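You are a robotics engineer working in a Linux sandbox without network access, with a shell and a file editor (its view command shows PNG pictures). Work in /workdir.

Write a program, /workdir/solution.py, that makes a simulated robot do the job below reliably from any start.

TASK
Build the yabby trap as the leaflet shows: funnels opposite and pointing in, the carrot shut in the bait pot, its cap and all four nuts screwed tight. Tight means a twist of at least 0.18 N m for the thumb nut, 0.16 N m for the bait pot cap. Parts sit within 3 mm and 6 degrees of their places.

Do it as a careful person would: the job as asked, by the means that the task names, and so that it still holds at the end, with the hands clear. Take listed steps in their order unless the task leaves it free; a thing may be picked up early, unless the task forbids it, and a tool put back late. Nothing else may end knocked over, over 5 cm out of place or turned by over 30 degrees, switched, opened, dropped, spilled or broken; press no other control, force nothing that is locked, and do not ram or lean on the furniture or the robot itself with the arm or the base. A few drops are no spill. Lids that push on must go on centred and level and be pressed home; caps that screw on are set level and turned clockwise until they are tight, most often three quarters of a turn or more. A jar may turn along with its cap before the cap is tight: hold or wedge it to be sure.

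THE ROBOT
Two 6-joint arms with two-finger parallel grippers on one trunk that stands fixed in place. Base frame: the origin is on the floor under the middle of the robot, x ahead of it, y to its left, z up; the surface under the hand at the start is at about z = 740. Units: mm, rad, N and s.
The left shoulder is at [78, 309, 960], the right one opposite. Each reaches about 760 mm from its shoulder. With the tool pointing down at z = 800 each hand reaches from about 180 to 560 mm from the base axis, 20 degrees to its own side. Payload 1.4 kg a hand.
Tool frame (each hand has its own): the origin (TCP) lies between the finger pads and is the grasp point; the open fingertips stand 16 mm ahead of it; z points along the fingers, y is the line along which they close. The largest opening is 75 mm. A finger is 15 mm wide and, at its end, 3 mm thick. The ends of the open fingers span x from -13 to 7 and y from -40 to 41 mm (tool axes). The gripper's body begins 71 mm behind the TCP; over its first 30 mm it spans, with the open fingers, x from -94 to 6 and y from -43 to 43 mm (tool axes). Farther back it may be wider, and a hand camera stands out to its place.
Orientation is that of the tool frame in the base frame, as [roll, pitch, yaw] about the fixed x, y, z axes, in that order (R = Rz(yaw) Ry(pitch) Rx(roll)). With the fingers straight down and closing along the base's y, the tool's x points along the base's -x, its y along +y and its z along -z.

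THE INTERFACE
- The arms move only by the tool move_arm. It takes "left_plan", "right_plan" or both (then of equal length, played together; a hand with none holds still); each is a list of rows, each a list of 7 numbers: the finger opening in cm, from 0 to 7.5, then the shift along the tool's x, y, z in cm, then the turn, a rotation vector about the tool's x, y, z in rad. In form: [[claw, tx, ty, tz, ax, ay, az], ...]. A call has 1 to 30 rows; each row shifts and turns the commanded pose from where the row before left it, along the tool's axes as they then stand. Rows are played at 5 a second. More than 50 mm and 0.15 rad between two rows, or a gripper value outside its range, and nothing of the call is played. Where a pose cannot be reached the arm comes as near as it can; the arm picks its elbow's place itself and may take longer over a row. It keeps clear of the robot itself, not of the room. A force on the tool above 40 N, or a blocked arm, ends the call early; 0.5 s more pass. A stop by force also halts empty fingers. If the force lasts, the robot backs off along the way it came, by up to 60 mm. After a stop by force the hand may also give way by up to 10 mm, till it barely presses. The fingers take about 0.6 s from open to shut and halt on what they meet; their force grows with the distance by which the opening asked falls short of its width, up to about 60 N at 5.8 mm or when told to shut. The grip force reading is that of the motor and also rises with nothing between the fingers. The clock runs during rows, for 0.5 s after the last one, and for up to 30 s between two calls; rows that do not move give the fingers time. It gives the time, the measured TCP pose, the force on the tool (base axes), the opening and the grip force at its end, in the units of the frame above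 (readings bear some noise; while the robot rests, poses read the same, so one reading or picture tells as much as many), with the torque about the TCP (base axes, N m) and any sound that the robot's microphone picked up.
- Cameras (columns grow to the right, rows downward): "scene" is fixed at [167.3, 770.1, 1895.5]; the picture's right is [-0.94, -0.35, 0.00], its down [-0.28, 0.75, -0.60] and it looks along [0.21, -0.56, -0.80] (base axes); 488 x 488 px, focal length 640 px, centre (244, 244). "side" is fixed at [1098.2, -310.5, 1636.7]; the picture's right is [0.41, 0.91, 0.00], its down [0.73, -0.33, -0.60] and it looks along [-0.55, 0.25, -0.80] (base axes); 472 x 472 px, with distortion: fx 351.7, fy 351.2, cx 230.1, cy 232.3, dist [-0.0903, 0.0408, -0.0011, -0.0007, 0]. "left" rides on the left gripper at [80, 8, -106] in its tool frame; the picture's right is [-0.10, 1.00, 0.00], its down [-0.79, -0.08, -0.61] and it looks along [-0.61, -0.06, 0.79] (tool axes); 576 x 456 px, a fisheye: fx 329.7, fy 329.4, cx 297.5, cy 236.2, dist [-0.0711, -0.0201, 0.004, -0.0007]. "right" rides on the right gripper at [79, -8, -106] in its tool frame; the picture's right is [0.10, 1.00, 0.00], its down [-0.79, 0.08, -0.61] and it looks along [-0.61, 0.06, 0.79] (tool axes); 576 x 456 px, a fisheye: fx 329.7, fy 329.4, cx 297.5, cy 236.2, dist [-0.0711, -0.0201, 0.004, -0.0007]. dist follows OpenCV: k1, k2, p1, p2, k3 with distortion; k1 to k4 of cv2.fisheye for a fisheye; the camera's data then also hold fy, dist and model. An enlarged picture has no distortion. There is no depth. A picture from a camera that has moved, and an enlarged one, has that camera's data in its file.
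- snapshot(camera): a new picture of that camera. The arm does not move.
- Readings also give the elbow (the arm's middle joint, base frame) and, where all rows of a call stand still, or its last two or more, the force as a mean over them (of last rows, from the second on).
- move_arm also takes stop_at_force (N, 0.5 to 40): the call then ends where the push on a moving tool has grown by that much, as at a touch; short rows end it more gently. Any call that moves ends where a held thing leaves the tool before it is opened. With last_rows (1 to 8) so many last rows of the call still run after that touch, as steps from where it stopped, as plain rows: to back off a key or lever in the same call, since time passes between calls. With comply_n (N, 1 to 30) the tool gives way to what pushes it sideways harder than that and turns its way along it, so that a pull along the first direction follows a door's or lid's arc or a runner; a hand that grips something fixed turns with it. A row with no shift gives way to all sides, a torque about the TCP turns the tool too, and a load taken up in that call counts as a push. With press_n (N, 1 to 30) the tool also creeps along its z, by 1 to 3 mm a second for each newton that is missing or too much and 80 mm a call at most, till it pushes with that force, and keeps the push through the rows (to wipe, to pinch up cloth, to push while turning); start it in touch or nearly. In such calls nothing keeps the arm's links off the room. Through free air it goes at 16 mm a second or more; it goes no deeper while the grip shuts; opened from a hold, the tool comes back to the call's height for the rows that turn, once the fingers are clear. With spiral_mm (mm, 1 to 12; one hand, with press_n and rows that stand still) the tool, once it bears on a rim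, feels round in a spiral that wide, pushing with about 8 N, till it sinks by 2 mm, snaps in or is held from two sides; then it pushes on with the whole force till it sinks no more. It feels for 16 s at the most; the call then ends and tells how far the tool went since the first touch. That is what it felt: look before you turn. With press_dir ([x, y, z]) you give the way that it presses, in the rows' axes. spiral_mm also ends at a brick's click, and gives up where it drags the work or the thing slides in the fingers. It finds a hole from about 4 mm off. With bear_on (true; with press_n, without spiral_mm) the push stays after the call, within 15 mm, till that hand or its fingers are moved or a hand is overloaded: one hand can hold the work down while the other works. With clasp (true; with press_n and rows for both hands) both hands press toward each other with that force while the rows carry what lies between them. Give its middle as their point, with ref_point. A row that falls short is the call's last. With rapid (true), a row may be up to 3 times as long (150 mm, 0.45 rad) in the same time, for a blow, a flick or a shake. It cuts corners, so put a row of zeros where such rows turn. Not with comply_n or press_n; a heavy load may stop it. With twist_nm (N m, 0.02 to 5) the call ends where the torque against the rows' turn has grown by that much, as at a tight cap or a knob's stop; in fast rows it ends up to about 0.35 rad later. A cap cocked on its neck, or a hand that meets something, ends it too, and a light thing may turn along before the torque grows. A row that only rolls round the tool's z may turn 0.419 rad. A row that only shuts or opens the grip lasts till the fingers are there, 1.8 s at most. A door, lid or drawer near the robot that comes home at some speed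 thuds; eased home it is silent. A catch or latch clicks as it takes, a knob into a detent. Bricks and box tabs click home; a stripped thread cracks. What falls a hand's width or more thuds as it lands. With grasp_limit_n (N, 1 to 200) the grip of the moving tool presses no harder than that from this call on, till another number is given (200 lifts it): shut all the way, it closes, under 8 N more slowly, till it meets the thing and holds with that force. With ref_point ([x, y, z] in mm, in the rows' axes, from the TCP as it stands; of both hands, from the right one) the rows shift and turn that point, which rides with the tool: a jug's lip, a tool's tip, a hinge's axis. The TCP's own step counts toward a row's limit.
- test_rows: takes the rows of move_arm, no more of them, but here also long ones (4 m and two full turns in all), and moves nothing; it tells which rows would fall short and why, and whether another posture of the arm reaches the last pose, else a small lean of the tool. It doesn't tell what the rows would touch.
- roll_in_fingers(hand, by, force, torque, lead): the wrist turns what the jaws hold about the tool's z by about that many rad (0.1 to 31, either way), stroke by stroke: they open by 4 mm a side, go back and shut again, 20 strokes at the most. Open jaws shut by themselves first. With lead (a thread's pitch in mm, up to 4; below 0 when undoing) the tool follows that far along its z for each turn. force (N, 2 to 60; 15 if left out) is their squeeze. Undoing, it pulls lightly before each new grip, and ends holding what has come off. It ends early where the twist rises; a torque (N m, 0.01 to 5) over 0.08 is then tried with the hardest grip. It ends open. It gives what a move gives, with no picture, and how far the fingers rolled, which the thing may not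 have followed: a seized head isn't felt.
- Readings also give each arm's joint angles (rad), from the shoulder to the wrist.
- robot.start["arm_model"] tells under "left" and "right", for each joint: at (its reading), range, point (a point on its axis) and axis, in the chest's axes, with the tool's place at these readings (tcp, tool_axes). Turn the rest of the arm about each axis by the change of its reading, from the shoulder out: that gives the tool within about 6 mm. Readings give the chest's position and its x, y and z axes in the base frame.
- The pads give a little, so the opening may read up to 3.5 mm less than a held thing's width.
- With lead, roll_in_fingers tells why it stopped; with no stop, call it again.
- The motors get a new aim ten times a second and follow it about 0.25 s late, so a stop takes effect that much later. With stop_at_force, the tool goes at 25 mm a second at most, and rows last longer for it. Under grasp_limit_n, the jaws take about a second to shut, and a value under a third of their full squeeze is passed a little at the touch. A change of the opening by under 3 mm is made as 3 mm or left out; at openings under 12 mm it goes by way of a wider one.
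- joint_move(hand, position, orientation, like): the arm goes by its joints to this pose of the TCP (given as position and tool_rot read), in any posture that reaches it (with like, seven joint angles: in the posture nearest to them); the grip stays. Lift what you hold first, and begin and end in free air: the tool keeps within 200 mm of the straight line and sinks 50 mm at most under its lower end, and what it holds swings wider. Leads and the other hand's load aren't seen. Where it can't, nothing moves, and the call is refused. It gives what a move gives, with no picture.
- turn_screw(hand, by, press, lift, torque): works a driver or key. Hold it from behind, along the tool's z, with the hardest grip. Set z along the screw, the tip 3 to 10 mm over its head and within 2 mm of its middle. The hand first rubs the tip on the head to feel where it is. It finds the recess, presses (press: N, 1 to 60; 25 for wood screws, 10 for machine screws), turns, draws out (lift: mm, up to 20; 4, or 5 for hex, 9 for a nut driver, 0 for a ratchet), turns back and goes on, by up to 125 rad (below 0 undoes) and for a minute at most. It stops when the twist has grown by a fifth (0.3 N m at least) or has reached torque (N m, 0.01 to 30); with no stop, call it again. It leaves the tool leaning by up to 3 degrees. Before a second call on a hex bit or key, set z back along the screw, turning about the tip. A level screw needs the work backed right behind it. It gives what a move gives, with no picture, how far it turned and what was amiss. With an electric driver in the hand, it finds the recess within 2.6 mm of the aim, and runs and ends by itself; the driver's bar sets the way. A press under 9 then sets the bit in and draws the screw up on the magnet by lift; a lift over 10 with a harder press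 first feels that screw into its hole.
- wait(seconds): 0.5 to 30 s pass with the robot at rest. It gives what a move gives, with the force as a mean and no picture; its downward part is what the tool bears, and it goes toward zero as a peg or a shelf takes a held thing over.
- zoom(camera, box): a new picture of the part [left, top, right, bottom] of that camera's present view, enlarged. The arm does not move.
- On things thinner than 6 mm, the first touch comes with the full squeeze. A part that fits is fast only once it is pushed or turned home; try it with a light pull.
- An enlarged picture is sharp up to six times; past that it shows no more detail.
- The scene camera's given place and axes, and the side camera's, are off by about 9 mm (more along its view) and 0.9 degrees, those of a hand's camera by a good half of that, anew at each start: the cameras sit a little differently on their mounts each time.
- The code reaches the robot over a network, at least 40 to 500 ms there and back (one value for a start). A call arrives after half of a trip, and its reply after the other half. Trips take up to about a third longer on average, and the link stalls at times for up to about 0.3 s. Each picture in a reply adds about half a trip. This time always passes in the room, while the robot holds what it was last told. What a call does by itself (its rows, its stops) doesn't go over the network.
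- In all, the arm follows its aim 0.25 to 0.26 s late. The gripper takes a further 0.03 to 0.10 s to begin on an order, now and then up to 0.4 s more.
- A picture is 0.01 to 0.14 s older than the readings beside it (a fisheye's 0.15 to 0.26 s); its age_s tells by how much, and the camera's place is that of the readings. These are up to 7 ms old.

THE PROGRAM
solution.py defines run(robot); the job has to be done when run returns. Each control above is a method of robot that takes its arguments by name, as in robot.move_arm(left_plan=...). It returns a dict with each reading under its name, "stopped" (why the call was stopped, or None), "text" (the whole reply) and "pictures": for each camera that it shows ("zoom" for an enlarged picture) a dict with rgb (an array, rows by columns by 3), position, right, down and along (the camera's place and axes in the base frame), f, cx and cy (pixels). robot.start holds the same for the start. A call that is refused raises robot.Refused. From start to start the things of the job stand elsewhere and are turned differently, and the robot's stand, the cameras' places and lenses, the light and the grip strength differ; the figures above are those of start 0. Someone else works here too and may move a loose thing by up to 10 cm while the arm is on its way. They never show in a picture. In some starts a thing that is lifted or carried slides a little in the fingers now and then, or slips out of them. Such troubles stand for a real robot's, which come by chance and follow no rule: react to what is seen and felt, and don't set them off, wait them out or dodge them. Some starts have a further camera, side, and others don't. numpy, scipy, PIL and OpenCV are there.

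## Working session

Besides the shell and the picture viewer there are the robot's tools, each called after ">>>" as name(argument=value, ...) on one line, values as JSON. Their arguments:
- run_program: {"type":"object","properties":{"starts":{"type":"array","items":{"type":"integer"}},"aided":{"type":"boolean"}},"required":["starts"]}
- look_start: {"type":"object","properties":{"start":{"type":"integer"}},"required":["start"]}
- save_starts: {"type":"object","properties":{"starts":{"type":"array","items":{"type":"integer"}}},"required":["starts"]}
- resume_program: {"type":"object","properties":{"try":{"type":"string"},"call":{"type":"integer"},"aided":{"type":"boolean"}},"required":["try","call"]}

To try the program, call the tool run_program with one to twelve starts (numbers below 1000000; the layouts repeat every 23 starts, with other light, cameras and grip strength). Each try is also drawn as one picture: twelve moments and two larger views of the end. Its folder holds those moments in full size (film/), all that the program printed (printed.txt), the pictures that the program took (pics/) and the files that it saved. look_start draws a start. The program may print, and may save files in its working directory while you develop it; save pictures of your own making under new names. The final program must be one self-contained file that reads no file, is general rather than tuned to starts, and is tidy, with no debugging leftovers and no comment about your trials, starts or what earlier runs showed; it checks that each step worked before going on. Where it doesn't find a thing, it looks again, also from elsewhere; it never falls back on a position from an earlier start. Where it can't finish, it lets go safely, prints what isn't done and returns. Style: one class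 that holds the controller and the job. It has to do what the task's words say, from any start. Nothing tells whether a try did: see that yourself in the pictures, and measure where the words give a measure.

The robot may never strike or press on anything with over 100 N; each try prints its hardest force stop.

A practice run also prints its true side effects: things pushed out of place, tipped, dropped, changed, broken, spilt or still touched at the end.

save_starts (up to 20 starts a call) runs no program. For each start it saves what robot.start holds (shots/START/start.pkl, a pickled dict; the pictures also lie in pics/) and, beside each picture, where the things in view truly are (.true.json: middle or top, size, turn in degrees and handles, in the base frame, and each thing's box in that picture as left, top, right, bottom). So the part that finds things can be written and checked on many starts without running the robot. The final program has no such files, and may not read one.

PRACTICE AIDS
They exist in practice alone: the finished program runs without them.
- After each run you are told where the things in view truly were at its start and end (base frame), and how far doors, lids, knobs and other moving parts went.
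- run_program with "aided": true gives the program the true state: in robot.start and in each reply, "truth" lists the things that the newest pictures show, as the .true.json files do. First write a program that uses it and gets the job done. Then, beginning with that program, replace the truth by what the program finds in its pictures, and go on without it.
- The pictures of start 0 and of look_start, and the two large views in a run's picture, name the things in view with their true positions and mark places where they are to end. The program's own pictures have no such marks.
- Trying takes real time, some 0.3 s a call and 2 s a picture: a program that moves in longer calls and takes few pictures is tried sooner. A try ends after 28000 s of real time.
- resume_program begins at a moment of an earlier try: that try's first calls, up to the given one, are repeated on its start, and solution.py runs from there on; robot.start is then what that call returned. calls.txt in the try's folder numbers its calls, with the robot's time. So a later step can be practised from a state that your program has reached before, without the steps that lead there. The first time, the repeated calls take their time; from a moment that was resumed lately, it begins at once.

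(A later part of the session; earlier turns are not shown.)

```bash
cd /workdir; cat src/c_core.py
```

```text
# ------------------------------------------------------------------ the job

class Setback(Exception):
    """A step did not work."""


class Body:
    """A part, a camera or a piece of the robot: its pose from its parent and its states in the filter."""

    def __init__(self, kind, parent, local, index):
        self.kind, self.parent, self.local, self.index = kind, parent, local, index
        self.shape = SHAPES.get(kind)
        self.known = self.done = False
        self.seat = self.home = None


class TrapBuilder:
    """The controller of the two arms, what it believes about the room, and the job."""

    def __init__(self, robot):
        self.robot = robot
        self.reply = robot.start
        self.random = np.random.default_rng(1)
        self.covariance = np.zeros((0, 0))
        self.bodies, self.arms, self.cameras = [], {}, {}
        self.lenses = pictures = robot.start["pictures"]
        trunk = self.add("frame", None, shift(60, 0, 960), [0.02, 0.025, 1e-4, 2, 2, 2])
        for hand, side in SIDE.items():
            joints = self.read_joints(hand)
            arm = SimpleNamespace(joints=joints, aim=joints.copy(), in_step=False, claw=75.0, gap=75.0, load=None,
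                                  hold=None, way=np.zeros(6), sag=np.zeros(6), errors=JOINT_ERRORS.copy(),
                                  index=self.extend(JOINT_SPREADS.ravel()),
                                  mount=inverse(links(hand, joints)[6]) @ camera_pose(pictures[hand]))
            arm.root = self.add("frame", trunk, shift(0, 300 * side), [0.006, 0.006, 1e-4, 2.5, 2.5, 2])
            arm.tool = self.add("fingers", hand, np.eye(4), [0.002] * 3 + [1.0, 1.0, 1.5])
            self.arms[hand] = arm
            self.cameras[hand] = self.add("camera", arm.tool, arm.mount, [0.007] * 3 + [3.2, 3.2, 5.6])
        for name in set(pictures) - set(SIDE):
            self.cameras[name] = self.add("camera", None, camera_pose(pictures[name]), [0.012] * 3 + [7, 7, 14])
        self.parts = [self.add(kind, None, np.eye(4), np.ones(6)) for kind, count in KIT.items() for _ in range(count)]
        self.base, self.rack = self.parts[:2]
        self.views, self.table_depth = [], None

    # -------------------------------------------------------------- what is believed

    def extend(self, sigmas):
        """Adds states to the filter and gives their indices."""
        size = len(self.covariance)
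        self.covariance = np.pad(self.covariance, (0, len(sigmas)))
        self.covariance[size:, size:] = np.diag(np.square(sigmas))
        return slice(size, size + len(sigmas))

    def add(self, kind, parent, local, sigmas):
        """A new body; its parent is another body, a hand's name or, for the room, None."""
        self.bodies.append(Body(kind, parent, local, self.extend(sigmas)))
        return self.bodies[-1]

    def rebase(self, body, parent, local, sigmas, about=np.eye(4)):
        """Believes a body anew; the sigmas hold in the axes given as a pose in the body."""
        body.parent, body.local = parent, local
        self.covariance[body.index, :] = self.covariance[:, body.index] = 0
        self.loosen(body, sigmas, about)

    def loosen(self, body, sigmas, about=np.eye(4)):
        root = adjoint(about) * sigmas
        self.covariance[body.index, body.index] += root @ root.T

    def error_terms(self, hand, joints, way):
        """What each row of JOINT_ERRORS is multiplied by (last two axes)."""
        torque = own_weight(hand, links(hand, joints))
        return np.stack(np.broadcast_arrays(1.0, 1.0, torque, way, np.tanh(torque / 0.05)), -2)

    def joint_errors(self, hand, joints, way):
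        """True minus read joint angles."""
        return (self.error_terms(hand, joints, way) * self.arms[hand].errors).sum(-2)

    def true_joints(self, hand):
        arm = self.arms[hand]
        return arm.joints + self.joint_errors(hand, arm.joints, arm.way)

    def stand(self, hand):
        """Takes poses from an arm's own reckoning into the room."""
        return self.pose(self.arms[hand].root) @ shift(-60, -300 * SIDE[hand], -960)

    def pose(self, body):
        if body is None:
            return np.eye(4)
        if isinstance(body, str):
            return self.stand(body) @ links(body, self.true_joints(body))[6]
        return self.pose(body.parent) @ body.local

    def tool(self, hand):
        return self.pose(self.arms[hand].tool)

    def rates(self, body):
        """The twist of a body (room's axes) for a change of each state."""
        if body is None:
            return np.zeros((6, len(self.covariance)))
        if isinstance(body, str):
            arm = self.arms[body]
            rates = self.rates(arm.root)
            twists = adjoint(self.stand(body)) @ joint_twists(body, links(body, self.true_joints(body)))
            rates[:, arm.index] = np.hstack([twists * term for term in self.error_terms(body, arm.joints, arm.way)])
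            return rates
        rates = self.rates(body.parent)
        rates[:, body.index] += adjoint(self.pose(body))
        return rates

    def relation(self, observer, body):
        """A body's pose from an observer, and its twist (own axes) for a change of each state."""
        pose = self.pose(body)
        return inverse(self.pose(observer)) @ pose, adjoint(inverse(pose)) @ (self.rates(body) - self.rates(observer))

    def correct(self, change):
        for arm in self.arms.values():
            arm.errors = arm.errors + change[arm.index].reshape(-1, 6)
        for body in self.bodies:
            body.local = body.local @ motion(change[body.index])

    def learn(self, observer, body, seen, information):
        """An iterated Kalman update by a measured pose of a body from an observer."""
        floor = np.diag([0.0015 ** 2] * 3 + [0.12 ** 2] * 3)
        information = np.linalg.solve(np.eye(6) + information @ floor, information)
        total = np.zeros(len(self.covariance))
        for _ in range(3):
            pose, rates = self.relation(observer, body)
            shared = self.covariance @ rates.T
            gain = shared @ np.linalg.solve(np.eye(6) + information @ rates @ shared, information)
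            change = gain @ (twist(inverse(pose) @ seen) + rates @ total) - total
            self.correct(change)
            total += change
        self.covariance -= gain @ shared.T
        self.covariance = (self.covariance + self.covariance.T) / 2

    def solids(self, leave_out=()):
        """The solids of the robot's shelf and of all parts whose places are known."""
        solids = list(SHELF)
        for part in self.parts:
            if part.known and part not in leave_out:
                pose = self.pose(part)
                solids += [(pose @ solid, half) for solid, half in part.shape.solids]
        return solids

    def balls(self, hand, joints, tool_balls):
        return carry_balls(self.stand(hand), arm_balls(hand, joints, tool_balls))

    # -------------------------------------------------------------- seeing

    def picture(self, camera, box=None):
        if box is None:
            picture = self.robot.snapshot(camera=camera)["pictures"][camera]
        else:
            picture = self.robot.zoom(camera=camera, box=[float(edge) for edge in box])["pictures"]["zoom"]
        if camera in SIDE:
            self.note_joints(camera, solve(camera, camera_pose(picture) @ inverse(self.arms[camera].mount))[0])
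        return dict(picture, camera=camera)

    def close_up(self, camera, points, border=10.0):
        """A picture that is enlarged to points in the room, with a border in mm."""
        lens = self.lenses[camera]
        points = carry(inverse(self.pose(self.cameras[camera])), points)
        size = np.array(lens["rgb"].shape[1::-1])
        pixels = project(lens, points).clip(0, size)
        scale = lens["f"] / length(points).min()
        side = max(np.ptp(pixels, axis=0).max() + 2 * border * scale, size[0] * scale / 5, size[0] / 6)
        if side > 0.8 * size.min():
            return self.picture(camera)
        corner = ((pixels.min(0) + pixels.max(0) - side) / 2).clip(0, size - side)
        return self.picture(camera, np.r_[corner, corner + side])

    def scenery(self, camera, body, eye):
        """What may hide a body from a camera at a pose, in that camera's axes."""
        to_camera = inverse(eye)
        if body.kind == "fingers":
            return SimpleNamespace(solids=[], balls=np.zeros((0, 4)))
        balls = []
        for hand, arm in self.arms.items():
            in_tool = hand_balls(hand, arm.gap)
            if hand == camera:
                balls.append(carry_balls(inverse(self.cameras[hand].local), in_tool[:-len(CAMERA)]) + [0, 0, 0, 0.5])
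            else:
                in_room = self.balls(hand, self.true_joints(hand), carry_balls(arm.tool.local, in_tool))
                balls.append(carry_balls(to_camera, in_room) + [0, 0, 0, 2])
        return SimpleNamespace(solids=[(to_camera @ pose, half) for pose, half in self.solids([body])],
                               balls=np.vstack(balls))

    def insight(self, hand, tool, body):
        """How much a picture that a hand takes at a pose would tell about a body."""
        eye = tool @ self.cameras[hand].local
        pose = inverse(eye) @ self.pose(body)
        edges = edge_points(self.lenses[hand], body.shape, pose, self.scenery(hand, body, eye), 12.0)
        _, normals, rates, _ = edge_pixels(self.lenses[hand], pose, edges)
        across = np.einsum("ni,nij->nj", normals, rates) * [0.01, 0.01, 0.01, 1, 1, 1]
        return np.linalg.slogdet(np.eye(6) + across.T @ across)[1]

    def match(self, picture, body):
        """Fits a body to a picture, near where it is believed to be."""
        camera = self.cameras[picture["camera"]]
        expected, rates = self.relation(camera, body)
        spread = rates @ self.covariance @ rates.T + np.diag([1e-4 ** 2] * 3 + [0.02 ** 2] * 3)
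        return fit_edges(picture, body.shape, expected, spread, self.scenery(picture["camera"], body, self.pose(camera)))

    def measure(self, picture, body, least=0.45):
        """Fits a body to a picture and, where it matches, learns from that."""
        fit = self.match(picture, body)
        if fit is None or fit.match < least or fit.surprise > 6:
            return False
        self.learn(self.cameras[picture["camera"]], body, fit.seen, fit.information)
        return True

    def track(self, picture, body, sigmas, about=np.eye(4)):
        """Measures a body that may have shifted by some sigmas or, failing that, by several times as much."""
        for factor, least in ((1, 0.5), (4, 0.5), (12, 0.55)):
            before = self.covariance.copy()
            self.loosen(body, np.multiply(sigmas, factor), about)
            if self.measure(picture, body, least):
                return True
            self.covariance = before
        return False

    def outline(self, body):
        return carry(self.pose(body), body.shape.edges[:, :2].reshape(-1, 3))

    # -------------------------------------------------------------- moving

    def read_joints(self, hand):
        roll, pitch, yaw = self.reply[hand + "_tool_rot"]
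        read = shift(*self.reply[hand + "_position"]) @ spin(2, yaw) @ spin(1, pitch) @ spin(0, roll)
        return solve(hand, read)[0]

    def note_joints(self, hand, joints):
        """Takes a new reading; the farther the joints have turned, the less is known of their play."""
        arm = self.arms[hand]
        travel = np.maximum(np.abs(joints - arm.joints) - 0.001, 0)
        arm.way = np.clip(arm.way + np.sign(joints - arm.joints) * travel / 0.002, -1, 1)
        kept = np.exp(-travel.sum() / 2 - np.minimum(travel, 0.01) * 20)
        play = np.arange(arm.index.start + 6, arm.index.start + 12)
        arm.errors[1] *= kept
        self.covariance[play, :] *= kept[:, None]
        self.covariance[:, play] *= kept
        self.covariance[play, play] += (1 - kept ** 2) * PLAY ** 2
        arm.joints = joints

    def call(self, control, **arguments):
        self.reply = getattr(self.robot, control)(**arguments)
        for hand, arm in self.arms.items():
            self.note_joints(hand, self.read_joints(hand))
            arm.gap = self.reply[hand + "_finger_gap"]
        return self.reply["stopped"]

    def check_load(self, hand, stopped):
        arm = self.arms[hand]
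        if arm.load is not None and (arm.gap < 0.4 * arm.hold.width or "left the tool" in (stopped or "")):
            part, arm.load = arm.load, None
            raise self.lose(part, "slipped out of the fingers")

    def lose(self, part, how):
        """Forgets where a part is, save as a hint for the search; gives the setback to raise."""
        if part.parent is self.rack or self.holder(part):
            self.loosen(part, [0.015, 0.002, 0.006, 2, 2, 0.7])
        else:
            self.rebase(part, None, on_table(*self.pose(part)[:2, 3]), np.ones(6))
            part.known, part.seat = False, None
        return Setback(f"the {part.kind} {how}")

    def play(self, hand, aims, **options):
        """Commands a series of joint angles, one a row; gives the reason if it was stopped."""
        arm = self.arms[hand]
        aims = np.clip(aims, LOWEST - [0, 0, 0.1, 0, 0, 0], HIGHEST)
        fine = [arm.aim]
        for aim in aims:
            step = twist(inverse(links(hand, fine[-1])[6]) @ links(hand, aim)[6])
            count = int(max(length(step[:3]) / 0.13, length(step[3:]) / 44) / (3 if options.get("rapid") else 1)) + 1
            fine += list(np.linspace(fine[-1], aim, count + 1)[1:])
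        poses = links(hand, fine)[6]
        steps = [twist(step) for step in inverse(poses[:-1]) @ poses[1:]]
        rows = [[float(value) for value in (arm.claw / 10, *step[3:] / 10, *step[:3])] for step in steps]
        for first in range(0, len(rows), 30):
            stopped = self.call("move_arm", **{hand + "_plan": rows[first:first + 30]}, **options)
            arm.aim = fine[min(first + 30, len(rows))]
            if stopped:
                arm.aim, arm.in_step = arm.joints.copy(), False
            self.check_load(hand, stopped)
            if stopped:
                return stopped
        return None

    def get_in_step(self, hand):
        """In free air, gives the arm its aim as a whole pose, so that both sides agree on it again."""
        arm = self.arms[hand]
        if not arm.in_step:
            aim = links(hand, arm.aim)[6]
            angles = [math.atan2(aim[2, 1], aim[2, 2]), -math.asin(aim[2, 0]), heading(aim)]
            try:
                arm.in_step = not self.call("joint_move", hand=hand, position=aim[:3, 3].tolist(), orientation=angles)
            except self.robot.Refused:
                arm.in_step = False

    def giving(self, hand, joints, force, point):
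        """How far the joints give way when a point of the tool presses with a force."""
        frames = links(hand, joints)
        rates = point_rates(joint_twists(hand, frames), carry(frames[6], [point])[..., 0, :])
        return (np.asarray(force, float)[..., None] * rates).sum(-2) / STIFFNESS

    def holding(self, hand, joints):
        """How far the aim has to lie ahead of joints that stand still with their load."""
        arm = self.arms[hand]
        if arm.load is None:
            return arm.sag
        centre = carry(arm.load.local, [arm.load.shape.balls[:, :3].mean(0)])[0]
        return arm.sag + self.giving(hand, joints, (0, 0, arm.load.shape.weight), centre)

    def follow(self, hand, path, rest=1, free=True, push=0.0, **options):
        """Follows true joint angles, commanding ahead by the joints' friction, the load and a push."""
        arm, path = self.arms[hand], np.array(path)
        ways, way, turned = [], np.zeros(6), self.true_joints(hand)
        for joints in path:
            moving = np.abs(joints - turned) > 0.002
            way, turned = np.where(moving, np.sign(joints - turned), way), np.where(moving, joints, turned)
            ways.append(way)
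        ways = np.array(ways)
        path = path - self.joint_errors(hand, path, np.where(ways == 0, arm.way, ways))
        aims = path + ways * FRICTION_LAG + self.holding(hand, path) + push
        last_turn = np.array([np.r_[0, np.flatnonzero(column != column[-1])][-1] for column in ways.T])
        far = np.abs(path[-1] - np.vstack([arm.joints, path[1:]])[last_turn, range(6)]) > 0.02
        stopped = self.play(hand, np.vstack([aims] + [aims[-1]] * rest), **options)
        if not stopped:
            arm.way = np.where(far, way, arm.way)
            if free:
                arm.sag = arm.sag + 0.3 * far * np.clip(path[-1] - arm.joints, -0.03, 0.03)
        return stopped

    def reach(self, hand, tool):
        """True joint angles for tool pose(s), and their distance from the limits."""
        return solve(hand, inverse(self.stand(hand)) @ tool @ inverse(self.arms[hand].tool.local))

    def slide(self, hand, goal, step=12.0, **options):
        """Moves the tool on a straight line."""
        start = self.tool(hand)
        way = twist(inverse(start) @ goal)
        steps = int(max(length(way[3:]) / step, length(way[:3]) * 200 / step)) + 1
        return self.follow(hand, self.reach(hand, between(start, goal, steps))[0], **options)

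    def grip(self, hand, claw, rows=2, **options):
        self.arms[hand].claw = claw
        return self.play(hand, [self.arms[hand].aim] * rows, **options)

    def room_check(self, hand, leave_out=(), gap=None, grasping=False):
        """A function that gives the room round the arm and its load for joint angles.

        For grasping, the other arm will be out of the way and the table may come near.
        """
        arm, other = self.arms[hand], OTHER[hand]
        gap = arm.gap if gap is None else gap
        load = np.zeros((0, 4))
        if arm.load is not None:
            load = carry_balls(arm.load.local, arm.load.shape.balls)
        fine = carry_balls(arm.tool.local, np.vstack([hand_balls(hand, gap), load]))
        rough = np.vstack([rough_hand_balls(hand, gap), load[::4]])
        solids = self.solids([*leave_out, arm.load]) + [LAYER] * any(not part.known for part in self.parts)
        neighbour = self.balls(other, self.true_joints(other), rough_hand_balls(other, self.arms[other].gap))

        def room(joints):
            own = self.balls(hand, joints, fine)
            height = (own[..., 2] - own[..., 3]).min(-1) - TABLE
            if grasping:
                return np.minimum(room_between(solids, own), 8 * height)
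            return np.min([room_between(solids, own), height, room_to_balls(neighbour, self.balls(hand, joints, rough))], 0)
        return room

    def route(self, hand, goal):
        """Corners of a free way in joint space (a lazily checked road map), or None."""
        room, ends = self.room_check(hand), np.array([self.true_joints(hand), goal])
        at_ends = room(ends)

        def free(start, end, wanted):
            points = np.linspace(start, end, int(length((end - start) * LEVERS) / 16) + 3)
            needed = (at_ends - 1 + 0.12 * length((points[:, None] - ends) * LEVERS)).min(1)
            return (room(points) >= np.minimum(needed, wanted)).all()

        for wanted in (28, 20, 12):
            if free(*ends, wanted):
                return ends
            nodes = ends[0] + (ends[1] - ends[0]) * self.random.uniform(-0.2, 1.2, (90, 1)).clip(0, 1)
            lifted = shift(z=self.random.uniform(30, 190, 60)) @ links(hand, nodes[:60])[6]
            nodes[:60] = solve(hand, lifted)[0]
            scatter = self.random.normal([0, -0.2, 0, 0, 0, 0], [0.2, 0.25, 0.3, 0.35, 0.25, 0.3], (90, 6))
            nodes = (nodes + scatter * np.linspace(0, 1.1, 90)[:, None] ** 2).clip(LOWEST + 0.1, HIGHEST - 0.05)
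            nodes = np.vstack([ends, nodes[room(nodes) > wanted]])
            cost, checked = length((nodes[:, None] - nodes) * LEVERS) ** 1.2 + 100, set()
            for _ in range(200):
                before, way = dijkstra(cost, indices=1, return_predecessors=True)[1], [0]
                while way[-1] > 1 or len(way) == 1:
                    way.append(before[way[-1]])
                if way[-1] < 0:
                    break
                for edge in set(zip(way, way[1:])) - checked:
                    if not free(*nodes[list(edge)], wanted):
                        cost[edge] = cost[edge[::-1]] = 0
                        break
                    checked.add(edge)
                else:
                    return nodes[way]
        return None

    def travel(self, hand, goal):
        """Moves the tool to a pose by a free way; tells whether there is one."""
        self.get_in_step(hand)
        joints, margin = self.reach(hand, goal)
        corners = self.route(hand, joints) if margin > 0 else None
        if corners is None:
            return False
        path = []
        for start, end in zip(corners, corners[1:]):
            tools = links(hand, np.linspace(start, end, 8))[6]
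            way = np.sum([length(twist(step).reshape(2, 3)) for step in inverse(tools[:-1]) @ tools[1:]], 0)
            parts = np.linspace(0, 1, int(max(way[0] / 0.1, way[1] / 30)) + 4)[1:]
            path += list(start + (end - start) * (parts - 0.11 * np.sin(2 * PI * parts))[:, None])
        if self.follow(hand, path) or length((self.tool(hand) - goal)[:3, 3]) > 35:
            raise Setback(f"the {hand} arm was stopped on its way")
        return True

    def viewpoints(self, hand, target, distances):
        """Free tool poses, drawn at random, from which a hand's camera has a point in the clear part of its picture."""
        lows, highs = np.transpose([distances, (0.1, 1.35), (-2.6, 2.6), (-0.7, 0.7), (-0.4, 0.4), (0.15, 0.5)])
        distance, slope, bearing, roll, aside, ahead = self.random.uniform(lows, highs, (12000, 6)).T
        eyes = shift(*target) @ spin(2, bearing) @ spin(1, slope) @ shift(-distance) @ spin(0, roll) @ spin(2, aside)
        tools = eyes @ spin(1, ahead - PI / 2) @ DOWN @ shift(*-self.arms[hand].mount[:3, 3])
        joints, margin = self.reach(hand, tools)
        good = np.flatnonzero((margin > 0.1) & (np.abs(joints[:, 4] - PI / 2) < 0.8) & (out_from(hand, tools) < 480))[:400]
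        good = good[self.room_check(hand, gap=75)(joints[good]) > 20]
        return tools[good], joints[good]
```

```bash
cd /workdir; cat src/d_find.py src/e_handle.py
```

```text
    # -------------------------------------------------------------- finding the parts

    def missing(self, kind=None):
        return [part for part in self.parts if not part.known and kind in (None, part.kind)]

    def suppose(self, camera, part, x, y, yaw):
        """Believes a part to stand on the table, on the line of sight on which a camera has its mark."""
        sign = MARKS[part.kind]
        self.rebase(part, None, on_table(x, y, yaw), sign.sigmas)
        pose = self.relation(self.cameras[camera], part)[0]
        sight = inverse(pose)[:3, 3] - [0, 0, sign.height]
        across = np.linalg.svd(sight[None])[2][1:] @ adjoint(shift(z=-sign.height))[3:]
        self.learn(self.cameras[camera], part, pose, across.T @ across / sign.doubt ** 2)

    def is_new(self, picture, part, place):
        """Whether a part at a place would be in plain view, and not be one of those known."""
        camera, mark_point = picture["camera"], carry(place, [(0, 0, MARKS[part.kind].height)])
        eye = self.pose(self.cameras[camera])
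        points = carry(inverse(eye), np.vstack([mark_point, carry(place, part.shape.edges[:, 0])]))
        scenery = self.scenery(camera, part, eye)
        shown = in_picture(picture, points) & ~hidden(points, scenery.solids, scenery.balls)
        return (shown[0] and shown.mean() > 0.6 and min(out_from(hand, place) for hand in SIDE) < 830 - 80 * (part.kind != "rim")
                and room_between(self.solids(), np.c_[mark_point, 0]) > 11
                and all(length(self.pose(other)[:2, 3] - place[:2, 3]) > 30 for other in self.parts
                        if other.known and other.kind == part.kind))

    def confirm(self, camera, part, x, y, yaw):
        """Tests a guess in an enlarged picture; a part that fits is known from then on."""
        hint, trials = part.local, []
        self.suppose(camera, part, x, y, yaw)
        picture = self.close_up(camera, self.outline(part), 3 * MARKS[part.kind].doubt + 8)
        for turn in MARKS[part.kind].yaws:
            self.suppose(camera, part, x, y, yaw + turn)
            fit = self.match(picture, part)
            if fit is not None:
                trials.append((fit.match - 0.006 * fit.surprise ** 2, turn, fit))
        merit, turn, fit = max(trials, default=(0, 0, None), key=lambda trial: trial[:2])
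        if merit < MARKS[part.kind].least:
            part.local = hint
            return False
        self.suppose(camera, part, x, y, yaw + turn)
        self.learn(self.cameras[camera], part, fit.seen, fit.information)
        part.known = True
        return True

    def fill_rack(self):
        """Believes the walls to stand in the rack, the mesh walls first and the funnels facing away from them."""
        for wall, slot in zip([part for part in self.parts if "wall" in part.kind], RACK_SLOTS):
            self.rebase(wall, self.rack, slot, [0.015, 0.002, 0.006, 2, 1, 0.7])
            wall.known, wall.home = True, slot

    def look(self, camera):
        """Takes a picture, gets the camera's bearings from the base, and tries what may be a missing part."""
        picture = self.picture(camera)
        if self.base.known:
            self.measure(picture, self.base, 0.55)
        for kind in MARKS:
            eye, rates = self.relation(None, self.cameras[camera])
            sure = np.trace(rates[:3] @ self.covariance @ rates[:3].T) < 0.016 ** 2
            if not self.missing(kind) or not (sure or kind == "base"):
                continue
            failures = 0
            for guess in guesses(picture, eye, kind):
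                if self.missing(kind) and failures < 4 and self.is_new(picture, self.missing(kind)[0], on_table(*guess)):
                    failures += not self.confirm(camera, self.missing(kind)[0], *guess)
            if kind == "rack" and self.rack.known:
                self.fill_rack()
        if sure and self.table_depth is None:
            self.views.append((dict(picture, features={}), eye))

    def look_out(self, hand, bearing, pitch):
        """Looks over the table from high up, at a bearing from the shoulder that counts outward."""
        side = SIDE[hand]
        pose = shift(60, 300 * side) @ spin(2, bearing * side) @ shift(130 + 280 * pitch, 0, 990 + 200 * pitch)
        if self.arms[hand].load is None:
            self.arms[hand].claw = 75.0
            if self.travel(hand, pose @ spin(1, -pitch) @ DOWN):
                self.look(hand)

    def look_from_outside(self):
        for camera in sorted(set(self.cameras) - set(SIDE)):
            self.look(camera)

    def search(self, kind=None):
        """Looks, from one place after another, until no part (of a kind) is missing."""
        for camera in sorted(self.cameras, key=lambda camera: camera in SIDE):
            if self.missing(kind):
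                self.look(camera)
        for round_ in range(16):
            if not self.missing(kind):
                return
            hint = self.missing(kind)[0].local
            hands = sorted((hand for hand in SIDE if self.arms[hand].load is None), key=lambda hand: out_from(hand, hint))
            if round_ % 4 == 3 or not hands:
                self.look_from_outside()
            elif round_ % 4 < 2 and hint[2, 3]:
                hand = hands[0] if round_ < 8 else hands[-1]
                tools = self.viewpoints(hand, hint[:3, 3], (270, 420))[0]
                self.arms[hand].claw = 75.0
                if any(self.travel(hand, tool) for tool in tools[:4]):
                    self.look(hand)
            else:
                for hand in hands:
                    self.look_out(hand, self.random.uniform(-0.8, 1.2), self.random.uniform(0.2, 0.6))
        if self.missing(kind):
            raise Setback(f"the {self.missing(kind)[0].kind} is nowhere to be seen")

    def recheck(self):
        """Looks again for the loose parts that the fixed cameras show to have gone from their places."""
        pictures = [self.picture(camera) for camera in sorted(set(self.cameras) - set(SIDE))]
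        for part in self.parts:
            if part.known and part.parent is None and part is not self.rack:
                fits = [(self.match(picture, part), picture["camera"]) for picture in pictures]
                fits = [(fit.match, camera) for fit, camera in fits if fit is not None]
                if fits and max(fits)[0] < 0.5 and not any(self.see(camera, part) for _, camera in fits):
                    print(f"Setback: {self.lose(part, 'has been moved')}.")
        self.search()

    def calibrate(self, hand):
        """Looks at the base from postures that differ widely, to learn the errors of an arm."""
        joints = self.viewpoints(hand, carry(self.pose(self.base), [(0, 0, 40)])[0], (250, 450))[1]
        visited = [self.true_joints(hand)]
        for _ in range(2 if len(joints) else 0):
            visited.append(joints[np.argmax(length(joints[:, None] - visited).min(1))])
            if self.travel(hand, self.stand(hand) @ links(hand, visited[-1])[6] @ self.arms[hand].tool.local):
                self.look(hand)

    def survey(self):
        """Finds the parts and the table's edge, and calibrates the arms and cameras on the way."""
        for hand, arm in self.arms.items():
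            self.measure(dict(self.lenses[hand], camera=hand), arm.tool)
            self.look_out(hand, 0.0, 0.4)
            self.look_out(hand, 0.7, 0.4)
        self.look_from_outside()
        self.search("base")
        for hand in SIDE:
            self.look_out(hand, -0.7, 0.25)
            self.calibrate(hand)
            self.look_out(hand, 0.3, 0.3)
        self.search()
        self.table_depth = table_depth(self.views, np.vstack([self.outline(part) for part in self.parts]))
        self.views = []

    # -------------------------------------------------------------- taking and leaving parts

    def rest(self, hand):
        return self.travel(hand, shift(255, 390 * SIDE[hand], 1010) @ spin(1, -0.15) @ DOWN)

    def make_way(self, hand, tools):
        """Sends the other arm to rest if it stands near the hand's coming poses."""
        other = OTHER[hand]
        coming = self.balls(hand, self.reach(hand, np.array(tools))[0], rough_hand_balls(hand, 75))
        standing = self.balls(other, self.true_joints(other), rough_hand_balls(other, 75))
        if self.arms[other].load is None and room_to_balls(standing, coming).min() < 50:
            self.rest(other)

    def go(self, hand, goal, *then):
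        """Travels to a pose, with the other arm out of the way."""
        self.make_way(hand, [goal, *then])
        if not (self.travel(hand, goal) or self.rest(OTHER[hand]) and self.travel(hand, goal)):
            raise Setback(f"the {hand} arm found no way")

    def ease(self, hand, tools):
        """How comfortable the worst of a series of tool poses (first axis) is; negative if out of reach."""
        return np.minimum(self.reach(hand, tools)[1].min(0), 0.45)

    @staticmethod
    def stages(hold, tool):
        """The tool's poses for taking a part: near it, nearer, on it and lifted."""
        return np.array([tool @ shift(z=-BACK_OFF), tool @ shift(z=-BACK_OFF / 2), tool, shift(z=hold.lift) @ tool])

    def choose_grasp(self, part, hold, goals, rise, costs=0.0, hands=SIDE):
        """The best hand, grasp and goal for taking a part to one of some goals, or None."""
        taking = self.stages(hold, self.pose(part) @ hold.grasps)
        placing = np.array([goals, shift(z=rise) @ goals])[:, :, None] @ hold.grasps
        choices = []
        for hand in hands:
            (at_part, part_ease), (at_goal, goal_ease) = self.reach(hand, taking), self.reach(hand, placing)
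            part_ease, goal_ease = part_ease.min(0).clip(0, 0.45), goal_ease.min(0).clip(0, 0.45)
            cost = (hold.costs + np.reshape(costs, (-1, 1)) + 0.05 / (part_ease + 0.03) + 0.1 / (goal_ease + 0.03)
                    + 0.1 * np.abs(at_part[2, :, 5]) + 0.1 * np.abs(at_goal[0, :, :, 5]))
            good = (part_ease > 0.02) & (goal_ease > 0.06) & (cost.argsort(0).argsort(0) < 4)
            room, found = self.room_check(hand, [part], hold.opening, grasping=True), 0
            for goal, grasp in np.argwhere(good)[np.argsort(cost[good])]:
                rooms = room(np.vstack([at_part[:, grasp], at_goal[:, goal, grasp]]))
                if rooms.min() > 1:
                    choices.append(SimpleNamespace(hand=hand, hold=hold, grasp=hold.grasps[grasp], goal=goals[goal],
                                                   cost=cost[goal, grasp] + 3 / rooms[:4].min() + 3 / rooms[4:].min()))
                    found += 1
                if found == 24:
                    break
        return min(choices, default=None, key=lambda choice: choice.cost)

    def settle(self, hand, goal, within=1.2, tries=2):
        """Slides to a pose until the pads stand there."""
        for _ in range(tries):
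            self.slide(hand, goal)
            if length(carry(self.tool(hand), PAD) - carry(goal, PAD))[0] < within:
                break

    def see(self, hand, part):
        """Measures a part in a close picture of it."""
        return self.measure(self.close_up(hand, self.outline(part)), part)

    def view(self, hand, bodies, target, distances, keep_clear=()):
        """Takes a hand's camera to where it learns most about bodies, clear of some poses of the other hand."""
        other = OTHER[hand]
        tools, joints = self.viewpoints(hand, target, distances)
        for tool in keep_clear:
            coming = self.balls(other, self.reach(other, tool)[0], rough_hand_balls(other, 40))
            good = room_to_balls(coming, self.balls(hand, joints, rough_hand_balls(hand, 75))) > 25
            tools, joints = tools[good], joints[good]
        few = self.random.permutation(len(tools))[:45]
        merit = [sum(self.insight(hand, tools[k], body) for body in bodies)
                 - length((joints[k] - self.true_joints(hand)) * LEVERS) / 400 for k in few]
        self.arms[hand].claw = 75.0
        return any(self.travel(hand, tools[k]) for k in few[np.argsort(merit)[::-1][:4]])

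    def take(self, part, choice):
        """Closes a hand on a part, after a look from near it and another from between the fingers."""
        hand, hold, grasp = choice.hand, choice.hold, choice.grasp
        arm = self.arms[hand]
        arm.claw, arm.hold = hold.opening, hold
        self.go(hand, *self.stages(hold, self.pose(part) @ grasp))
        for _ in range(3):
            if not self.see(hand, part):
                raise self.lose(part, "is not where it was")
            off = twist(inverse(self.tool(hand)) @ self.pose(part) @ grasp)
            if length(off[3:] / [3, 2, 3]) < 1:
                break
            self.settle(hand, self.pose(part) @ grasp, 2)
        self.grip(hand, 0.0, grasp_limit_n=hold.squeeze)
        if abs(arm.gap - hold.width) > min(4, 0.6 * hold.width):
            raise self.lose(part, "was missed by the fingers")
        off = twist(inverse(self.tool(hand)) @ self.pose(part) @ grasp) * [0, 1, 0, 1, 0, 1]
        local = motion(off) @ inverse(grasp)
        self.rebase(part, arm.tool, local, [0.012, 0.025, 0.012, 1.2, 0.5, 1.2], inverse(local) @ shift(*PAD[0]))
        arm.load = part

    def pick(self, part, choice):
        self.take(part, choice)
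        self.slide(choice.hand, shift(z=choice.hold.lift) @ self.tool(choice.hand))

    def holder(self, part):
        return next((hand for hand, arm in self.arms.items() if arm.load is part), None)

    def holding_at(self, hand, pose):
        """The tool's pose that puts its load at a pose."""
        return pose @ inverse(self.arms[hand].load.local)

    def release(self, hand):
        """Stops pressing, opens the fingers and backs off."""
        arm = self.arms[hand]
        self.slide(hand, self.tool(hand), free=False, rest=0)
        arm.load = None
        self.grip(hand, arm.hold.opening, grasp_limit_n=200)
        arm.claw = min(arm.claw, arm.gap + 1)
        self.slide(hand, self.tool(hand) @ shift(z=-BACK_OFF), step=18, rest=0)

    def leave_on_table(self, hand, doubt):
        """Lets go of a load that stands on the table, and measures it there."""
        part = self.arms[hand].load
        pose, turn = self.pose(part), 1e-4 if part.kind in ROUND else doubt / 100
        self.rebase(part, None, on_table(*pose[:2, 3], heading(pose)), [1e-4, 1e-4, turn, doubt, doubt, 0.05])
        self.release(hand)
        if not self.see(hand, part):
            raise self.lose(part, "is not where it was left")

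    def put_down(self, hand, spot):
        """Sets the load gently on a spot of the table."""
        part = self.arms[hand].load
        self.go(hand, self.holding_at(hand, shift(z=self.arms[hand].hold.lift) @ spot), self.holding_at(hand, spot))
        self.track(self.picture(hand), part, SLIDE, inverse(part.local) @ shift(*PAD[0]))
        self.slide(hand, self.holding_at(hand, shift(z=4) @ spot), step=8)
        path = self.reach(hand, self.holding_at(hand, shift(z=[2, 0]) @ spot))[0]
        self.follow(hand, path, free=False, push=self.giving(hand, path, (0, 0, -1 - part.shape.weight), PAD[0]))
        self.leave_on_table(hand, 3)

    def free_spots(self, part, keep_clear):
        """Good spots for a part on the table, off the poses that the base or the rim will pass, and their costs."""
        pose, balls = self.pose(part), part.shape.balls[::len(part.shape.balls) // 120 + 1]
        spots = on_table(*np.mgrid[0:700:20, -660:661:20].reshape(2, -1), heading(pose))
        spots = spots[self.table_depth[cell_of(carry(spots, balls[:, :3]))].min(1) > (0 if part.kind == "rim" else 45)]
        out = np.min([out_from(hand, spots) for hand in SIDE], 0)
        balls = carry_balls(spots, balls)
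        room = room_between(self.solids([part]) + [(way @ SQUARE[0], SQUARE[1]) for way in keep_clear], balls, 90.0)
        costs = (length(spots[:, :2, 3] - pose[:2, 3]) / 300 + np.maximum(np.abs(out - 310) - 70, 0) / 80
                 + ((90 - room) / 45) ** 2)
        best = [k for k in np.argsort(costs) if room[k] > (20 if part.kind == "rim" else 40)][:60:3]
        return spots[best], costs[best]

    def put_away(self, hand):
        """Sets the load down on a free spot that suits the way it is held."""
        spots, costs = self.free_spots(self.arms[hand].load, self.pose(self.base)[None])
        spots = spots[:, None] @ spin(2, ALL_ROUND)
        joints, margin = self.reach(hand, self.holding_at(hand, spots))
        costs = costs[:, None] - 5 * margin.clip(None, 0.45) + 99 * (self.room_check(hand, grasping=True)(joints) < -20)
        self.put_down(hand, spots[np.unravel_index(costs.argmin(), costs.shape)])

    def set_aside(self, part, keep_clear):
        """Moves a part to a free spot within easy reach; tells whether there is a way to do so."""
        spots, costs = self.free_spots(part, keep_clear)
        yaws = np.arange(-2, 3) * (0.15 if part.kind == "rim" else 0.4)
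        goals = (spots[:, None] @ spin(2, yaws)).reshape(-1, 4, 4)
        hold = HOLDS[part.kind]
        choice = self.choose_grasp(part, hold, goals, hold.lift, np.repeat(costs, len(yaws))) if len(goals) else None
        if choice is not None:
            self.pick(part, choice)
            self.put_down(choice.hand, choice.goal)
        return choice is not None

    def plan_haul(self, part, goals, costs):
        """The best way for the base or the rim to one of some goals, and the parts that have to go first."""
        others = [other for other in self.parts if other is not part and other.parent in (None, self.rack)]
        balls = [carry_balls(self.pose(other), other.shape.balls[other.shape.balls[:, 2] < 25]) for other in others]
        start, best = self.pose(part), (np.inf, None, None)
        for k, bend in itertools.product(np.argsort(costs), (0.0, 0.25, 0.45)):
            if costs[k] > best[0]:
                break
            way = goals[k][:2, 3] - start[:2, 3]
            corner = shift(*way * [bend, -bend]) @ between(start, goals[k], 2)[0]
            poses = np.vstack([[start], between(start, corner, 10), between(corner, goals[k], 10)])
            cost, blockers = costs[k] + bend, []
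            for other, filling in zip(others, balls):
                room = room_between([SQUARE], carry_balls(inverse(poses), filling), 60.0)
                touched = room.min() < min(12, room[0] - 2) or room[-1] < 12
                if other.kind in HOLDS and other.parent is None and other is not self.base:
                    blocks = touched or other.kind != "rim" and room[-1] < 55
                    blockers += [other] * bool(blocks)
                    cost += blocks * (3 if other.kind == "rim" else 0.5)
                else:
                    cost += np.inf if touched else 3 / max(room[4:].min(), 3)
            if cost < best[0]:
                best = cost, poses, blockers
        if best[1] is None:
            raise Setback(f"there is no way to draw the {part.kind} nearer")
        return best[1:]

    def haul(self, part, hold, goals, costs):
        """Clears a way and draws the base or the rim over the table to one of some goals."""
        for _ in self.parts:
            self.recheck()
            poses, blockers = self.plan_haul(part, goals, costs)
            if not any(self.set_aside(blocker, poses) for blocker in blockers):
                break
        choice = self.choose_grasp(part, hold, poses[-1:], 0)
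        if blockers or choice is None:
            raise Setback(f"the {part.kind} cannot be drawn nearer")
        hand, friction = choice.hand, 2.0
        self.make_way(hand, poses @ choice.grasp)
        self.take(part, choice)
        for goal in self.holding_at(hand, np.vstack([poses[2::2], poses[-1:], poses[-1:]])):
            goal[2, 3] = self.tool(hand)[2, 3] + np.clip(goal[2, 3] - self.tool(hand)[2, 3], -3, 3)
            way = (goal - self.tool(hand))[:3, 3] * [1, 1, 0]
            if length(way) > 5:
                path = self.reach(hand, between(self.tool(hand), goal, 4))[0]
                way /= length(way)
                if self.follow(hand, path, rest=0, free=False, push=self.giving(hand, path, friction * way, PAD[0])):
                    break
                friction = np.clip(friction + 0.12 * (goal - self.tool(hand))[:3, 3] @ way, 0, 14)
        self.leave_on_table(hand, 8)

    def choose_hand_over(self, part, goals, rise):
        """How to pick a wall so that the other hand, which gets it turned round, can take it to one of some goals."""
        give, take, choices = HOLDS["give wall"], HOLDS["take wall"], []
        for giver, way in itertools.product(SIDE, (0, 1)):
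            at_part = self.ease(giver, self.stages(give, self.pose(part) @ give.grasps[way]))
            at_goal = self.ease(OTHER[giver], np.array([goals, shift(z=rise) @ goals]) @ take.grasps[1 - way])
            choices.append(SimpleNamespace(hand=giver, hold=give, grasp=give.grasps[way], goal=goals[at_goal.argmax()],
                                           cost=-min(at_part, at_goal.max())))
        return min((choice for choice in choices if choice.cost < -0.03), default=None, key=lambda choice: choice.cost)

    def hand_over(self, giver):
        """Passes a wall from hand to hand over the trap."""
        part, take, taker = self.arms[giver].load, HOLDS["take wall"], OTHER[giver]
        station = shift(200, 30 * SIDE[giver], TABLE + ROD_TOP + 25) @ spin(2, -1.31 * SIDE[giver])
        self.go(giver, station @ HOLDS["give wall"].grasps[0])
        if self.view(taker, [part], self.outline(part).mean(0), (200, 300)):
            self.track(self.picture(taker), part, SLIDE, inverse(part.local) @ shift(*PAD[0]))
        far_end = int(inverse(part.local)[0, 3] < 0)
        self.take(part, SimpleNamespace(hand=taker, hold=take, grasp=take.grasps[far_end]))
        self.release(giver)
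```

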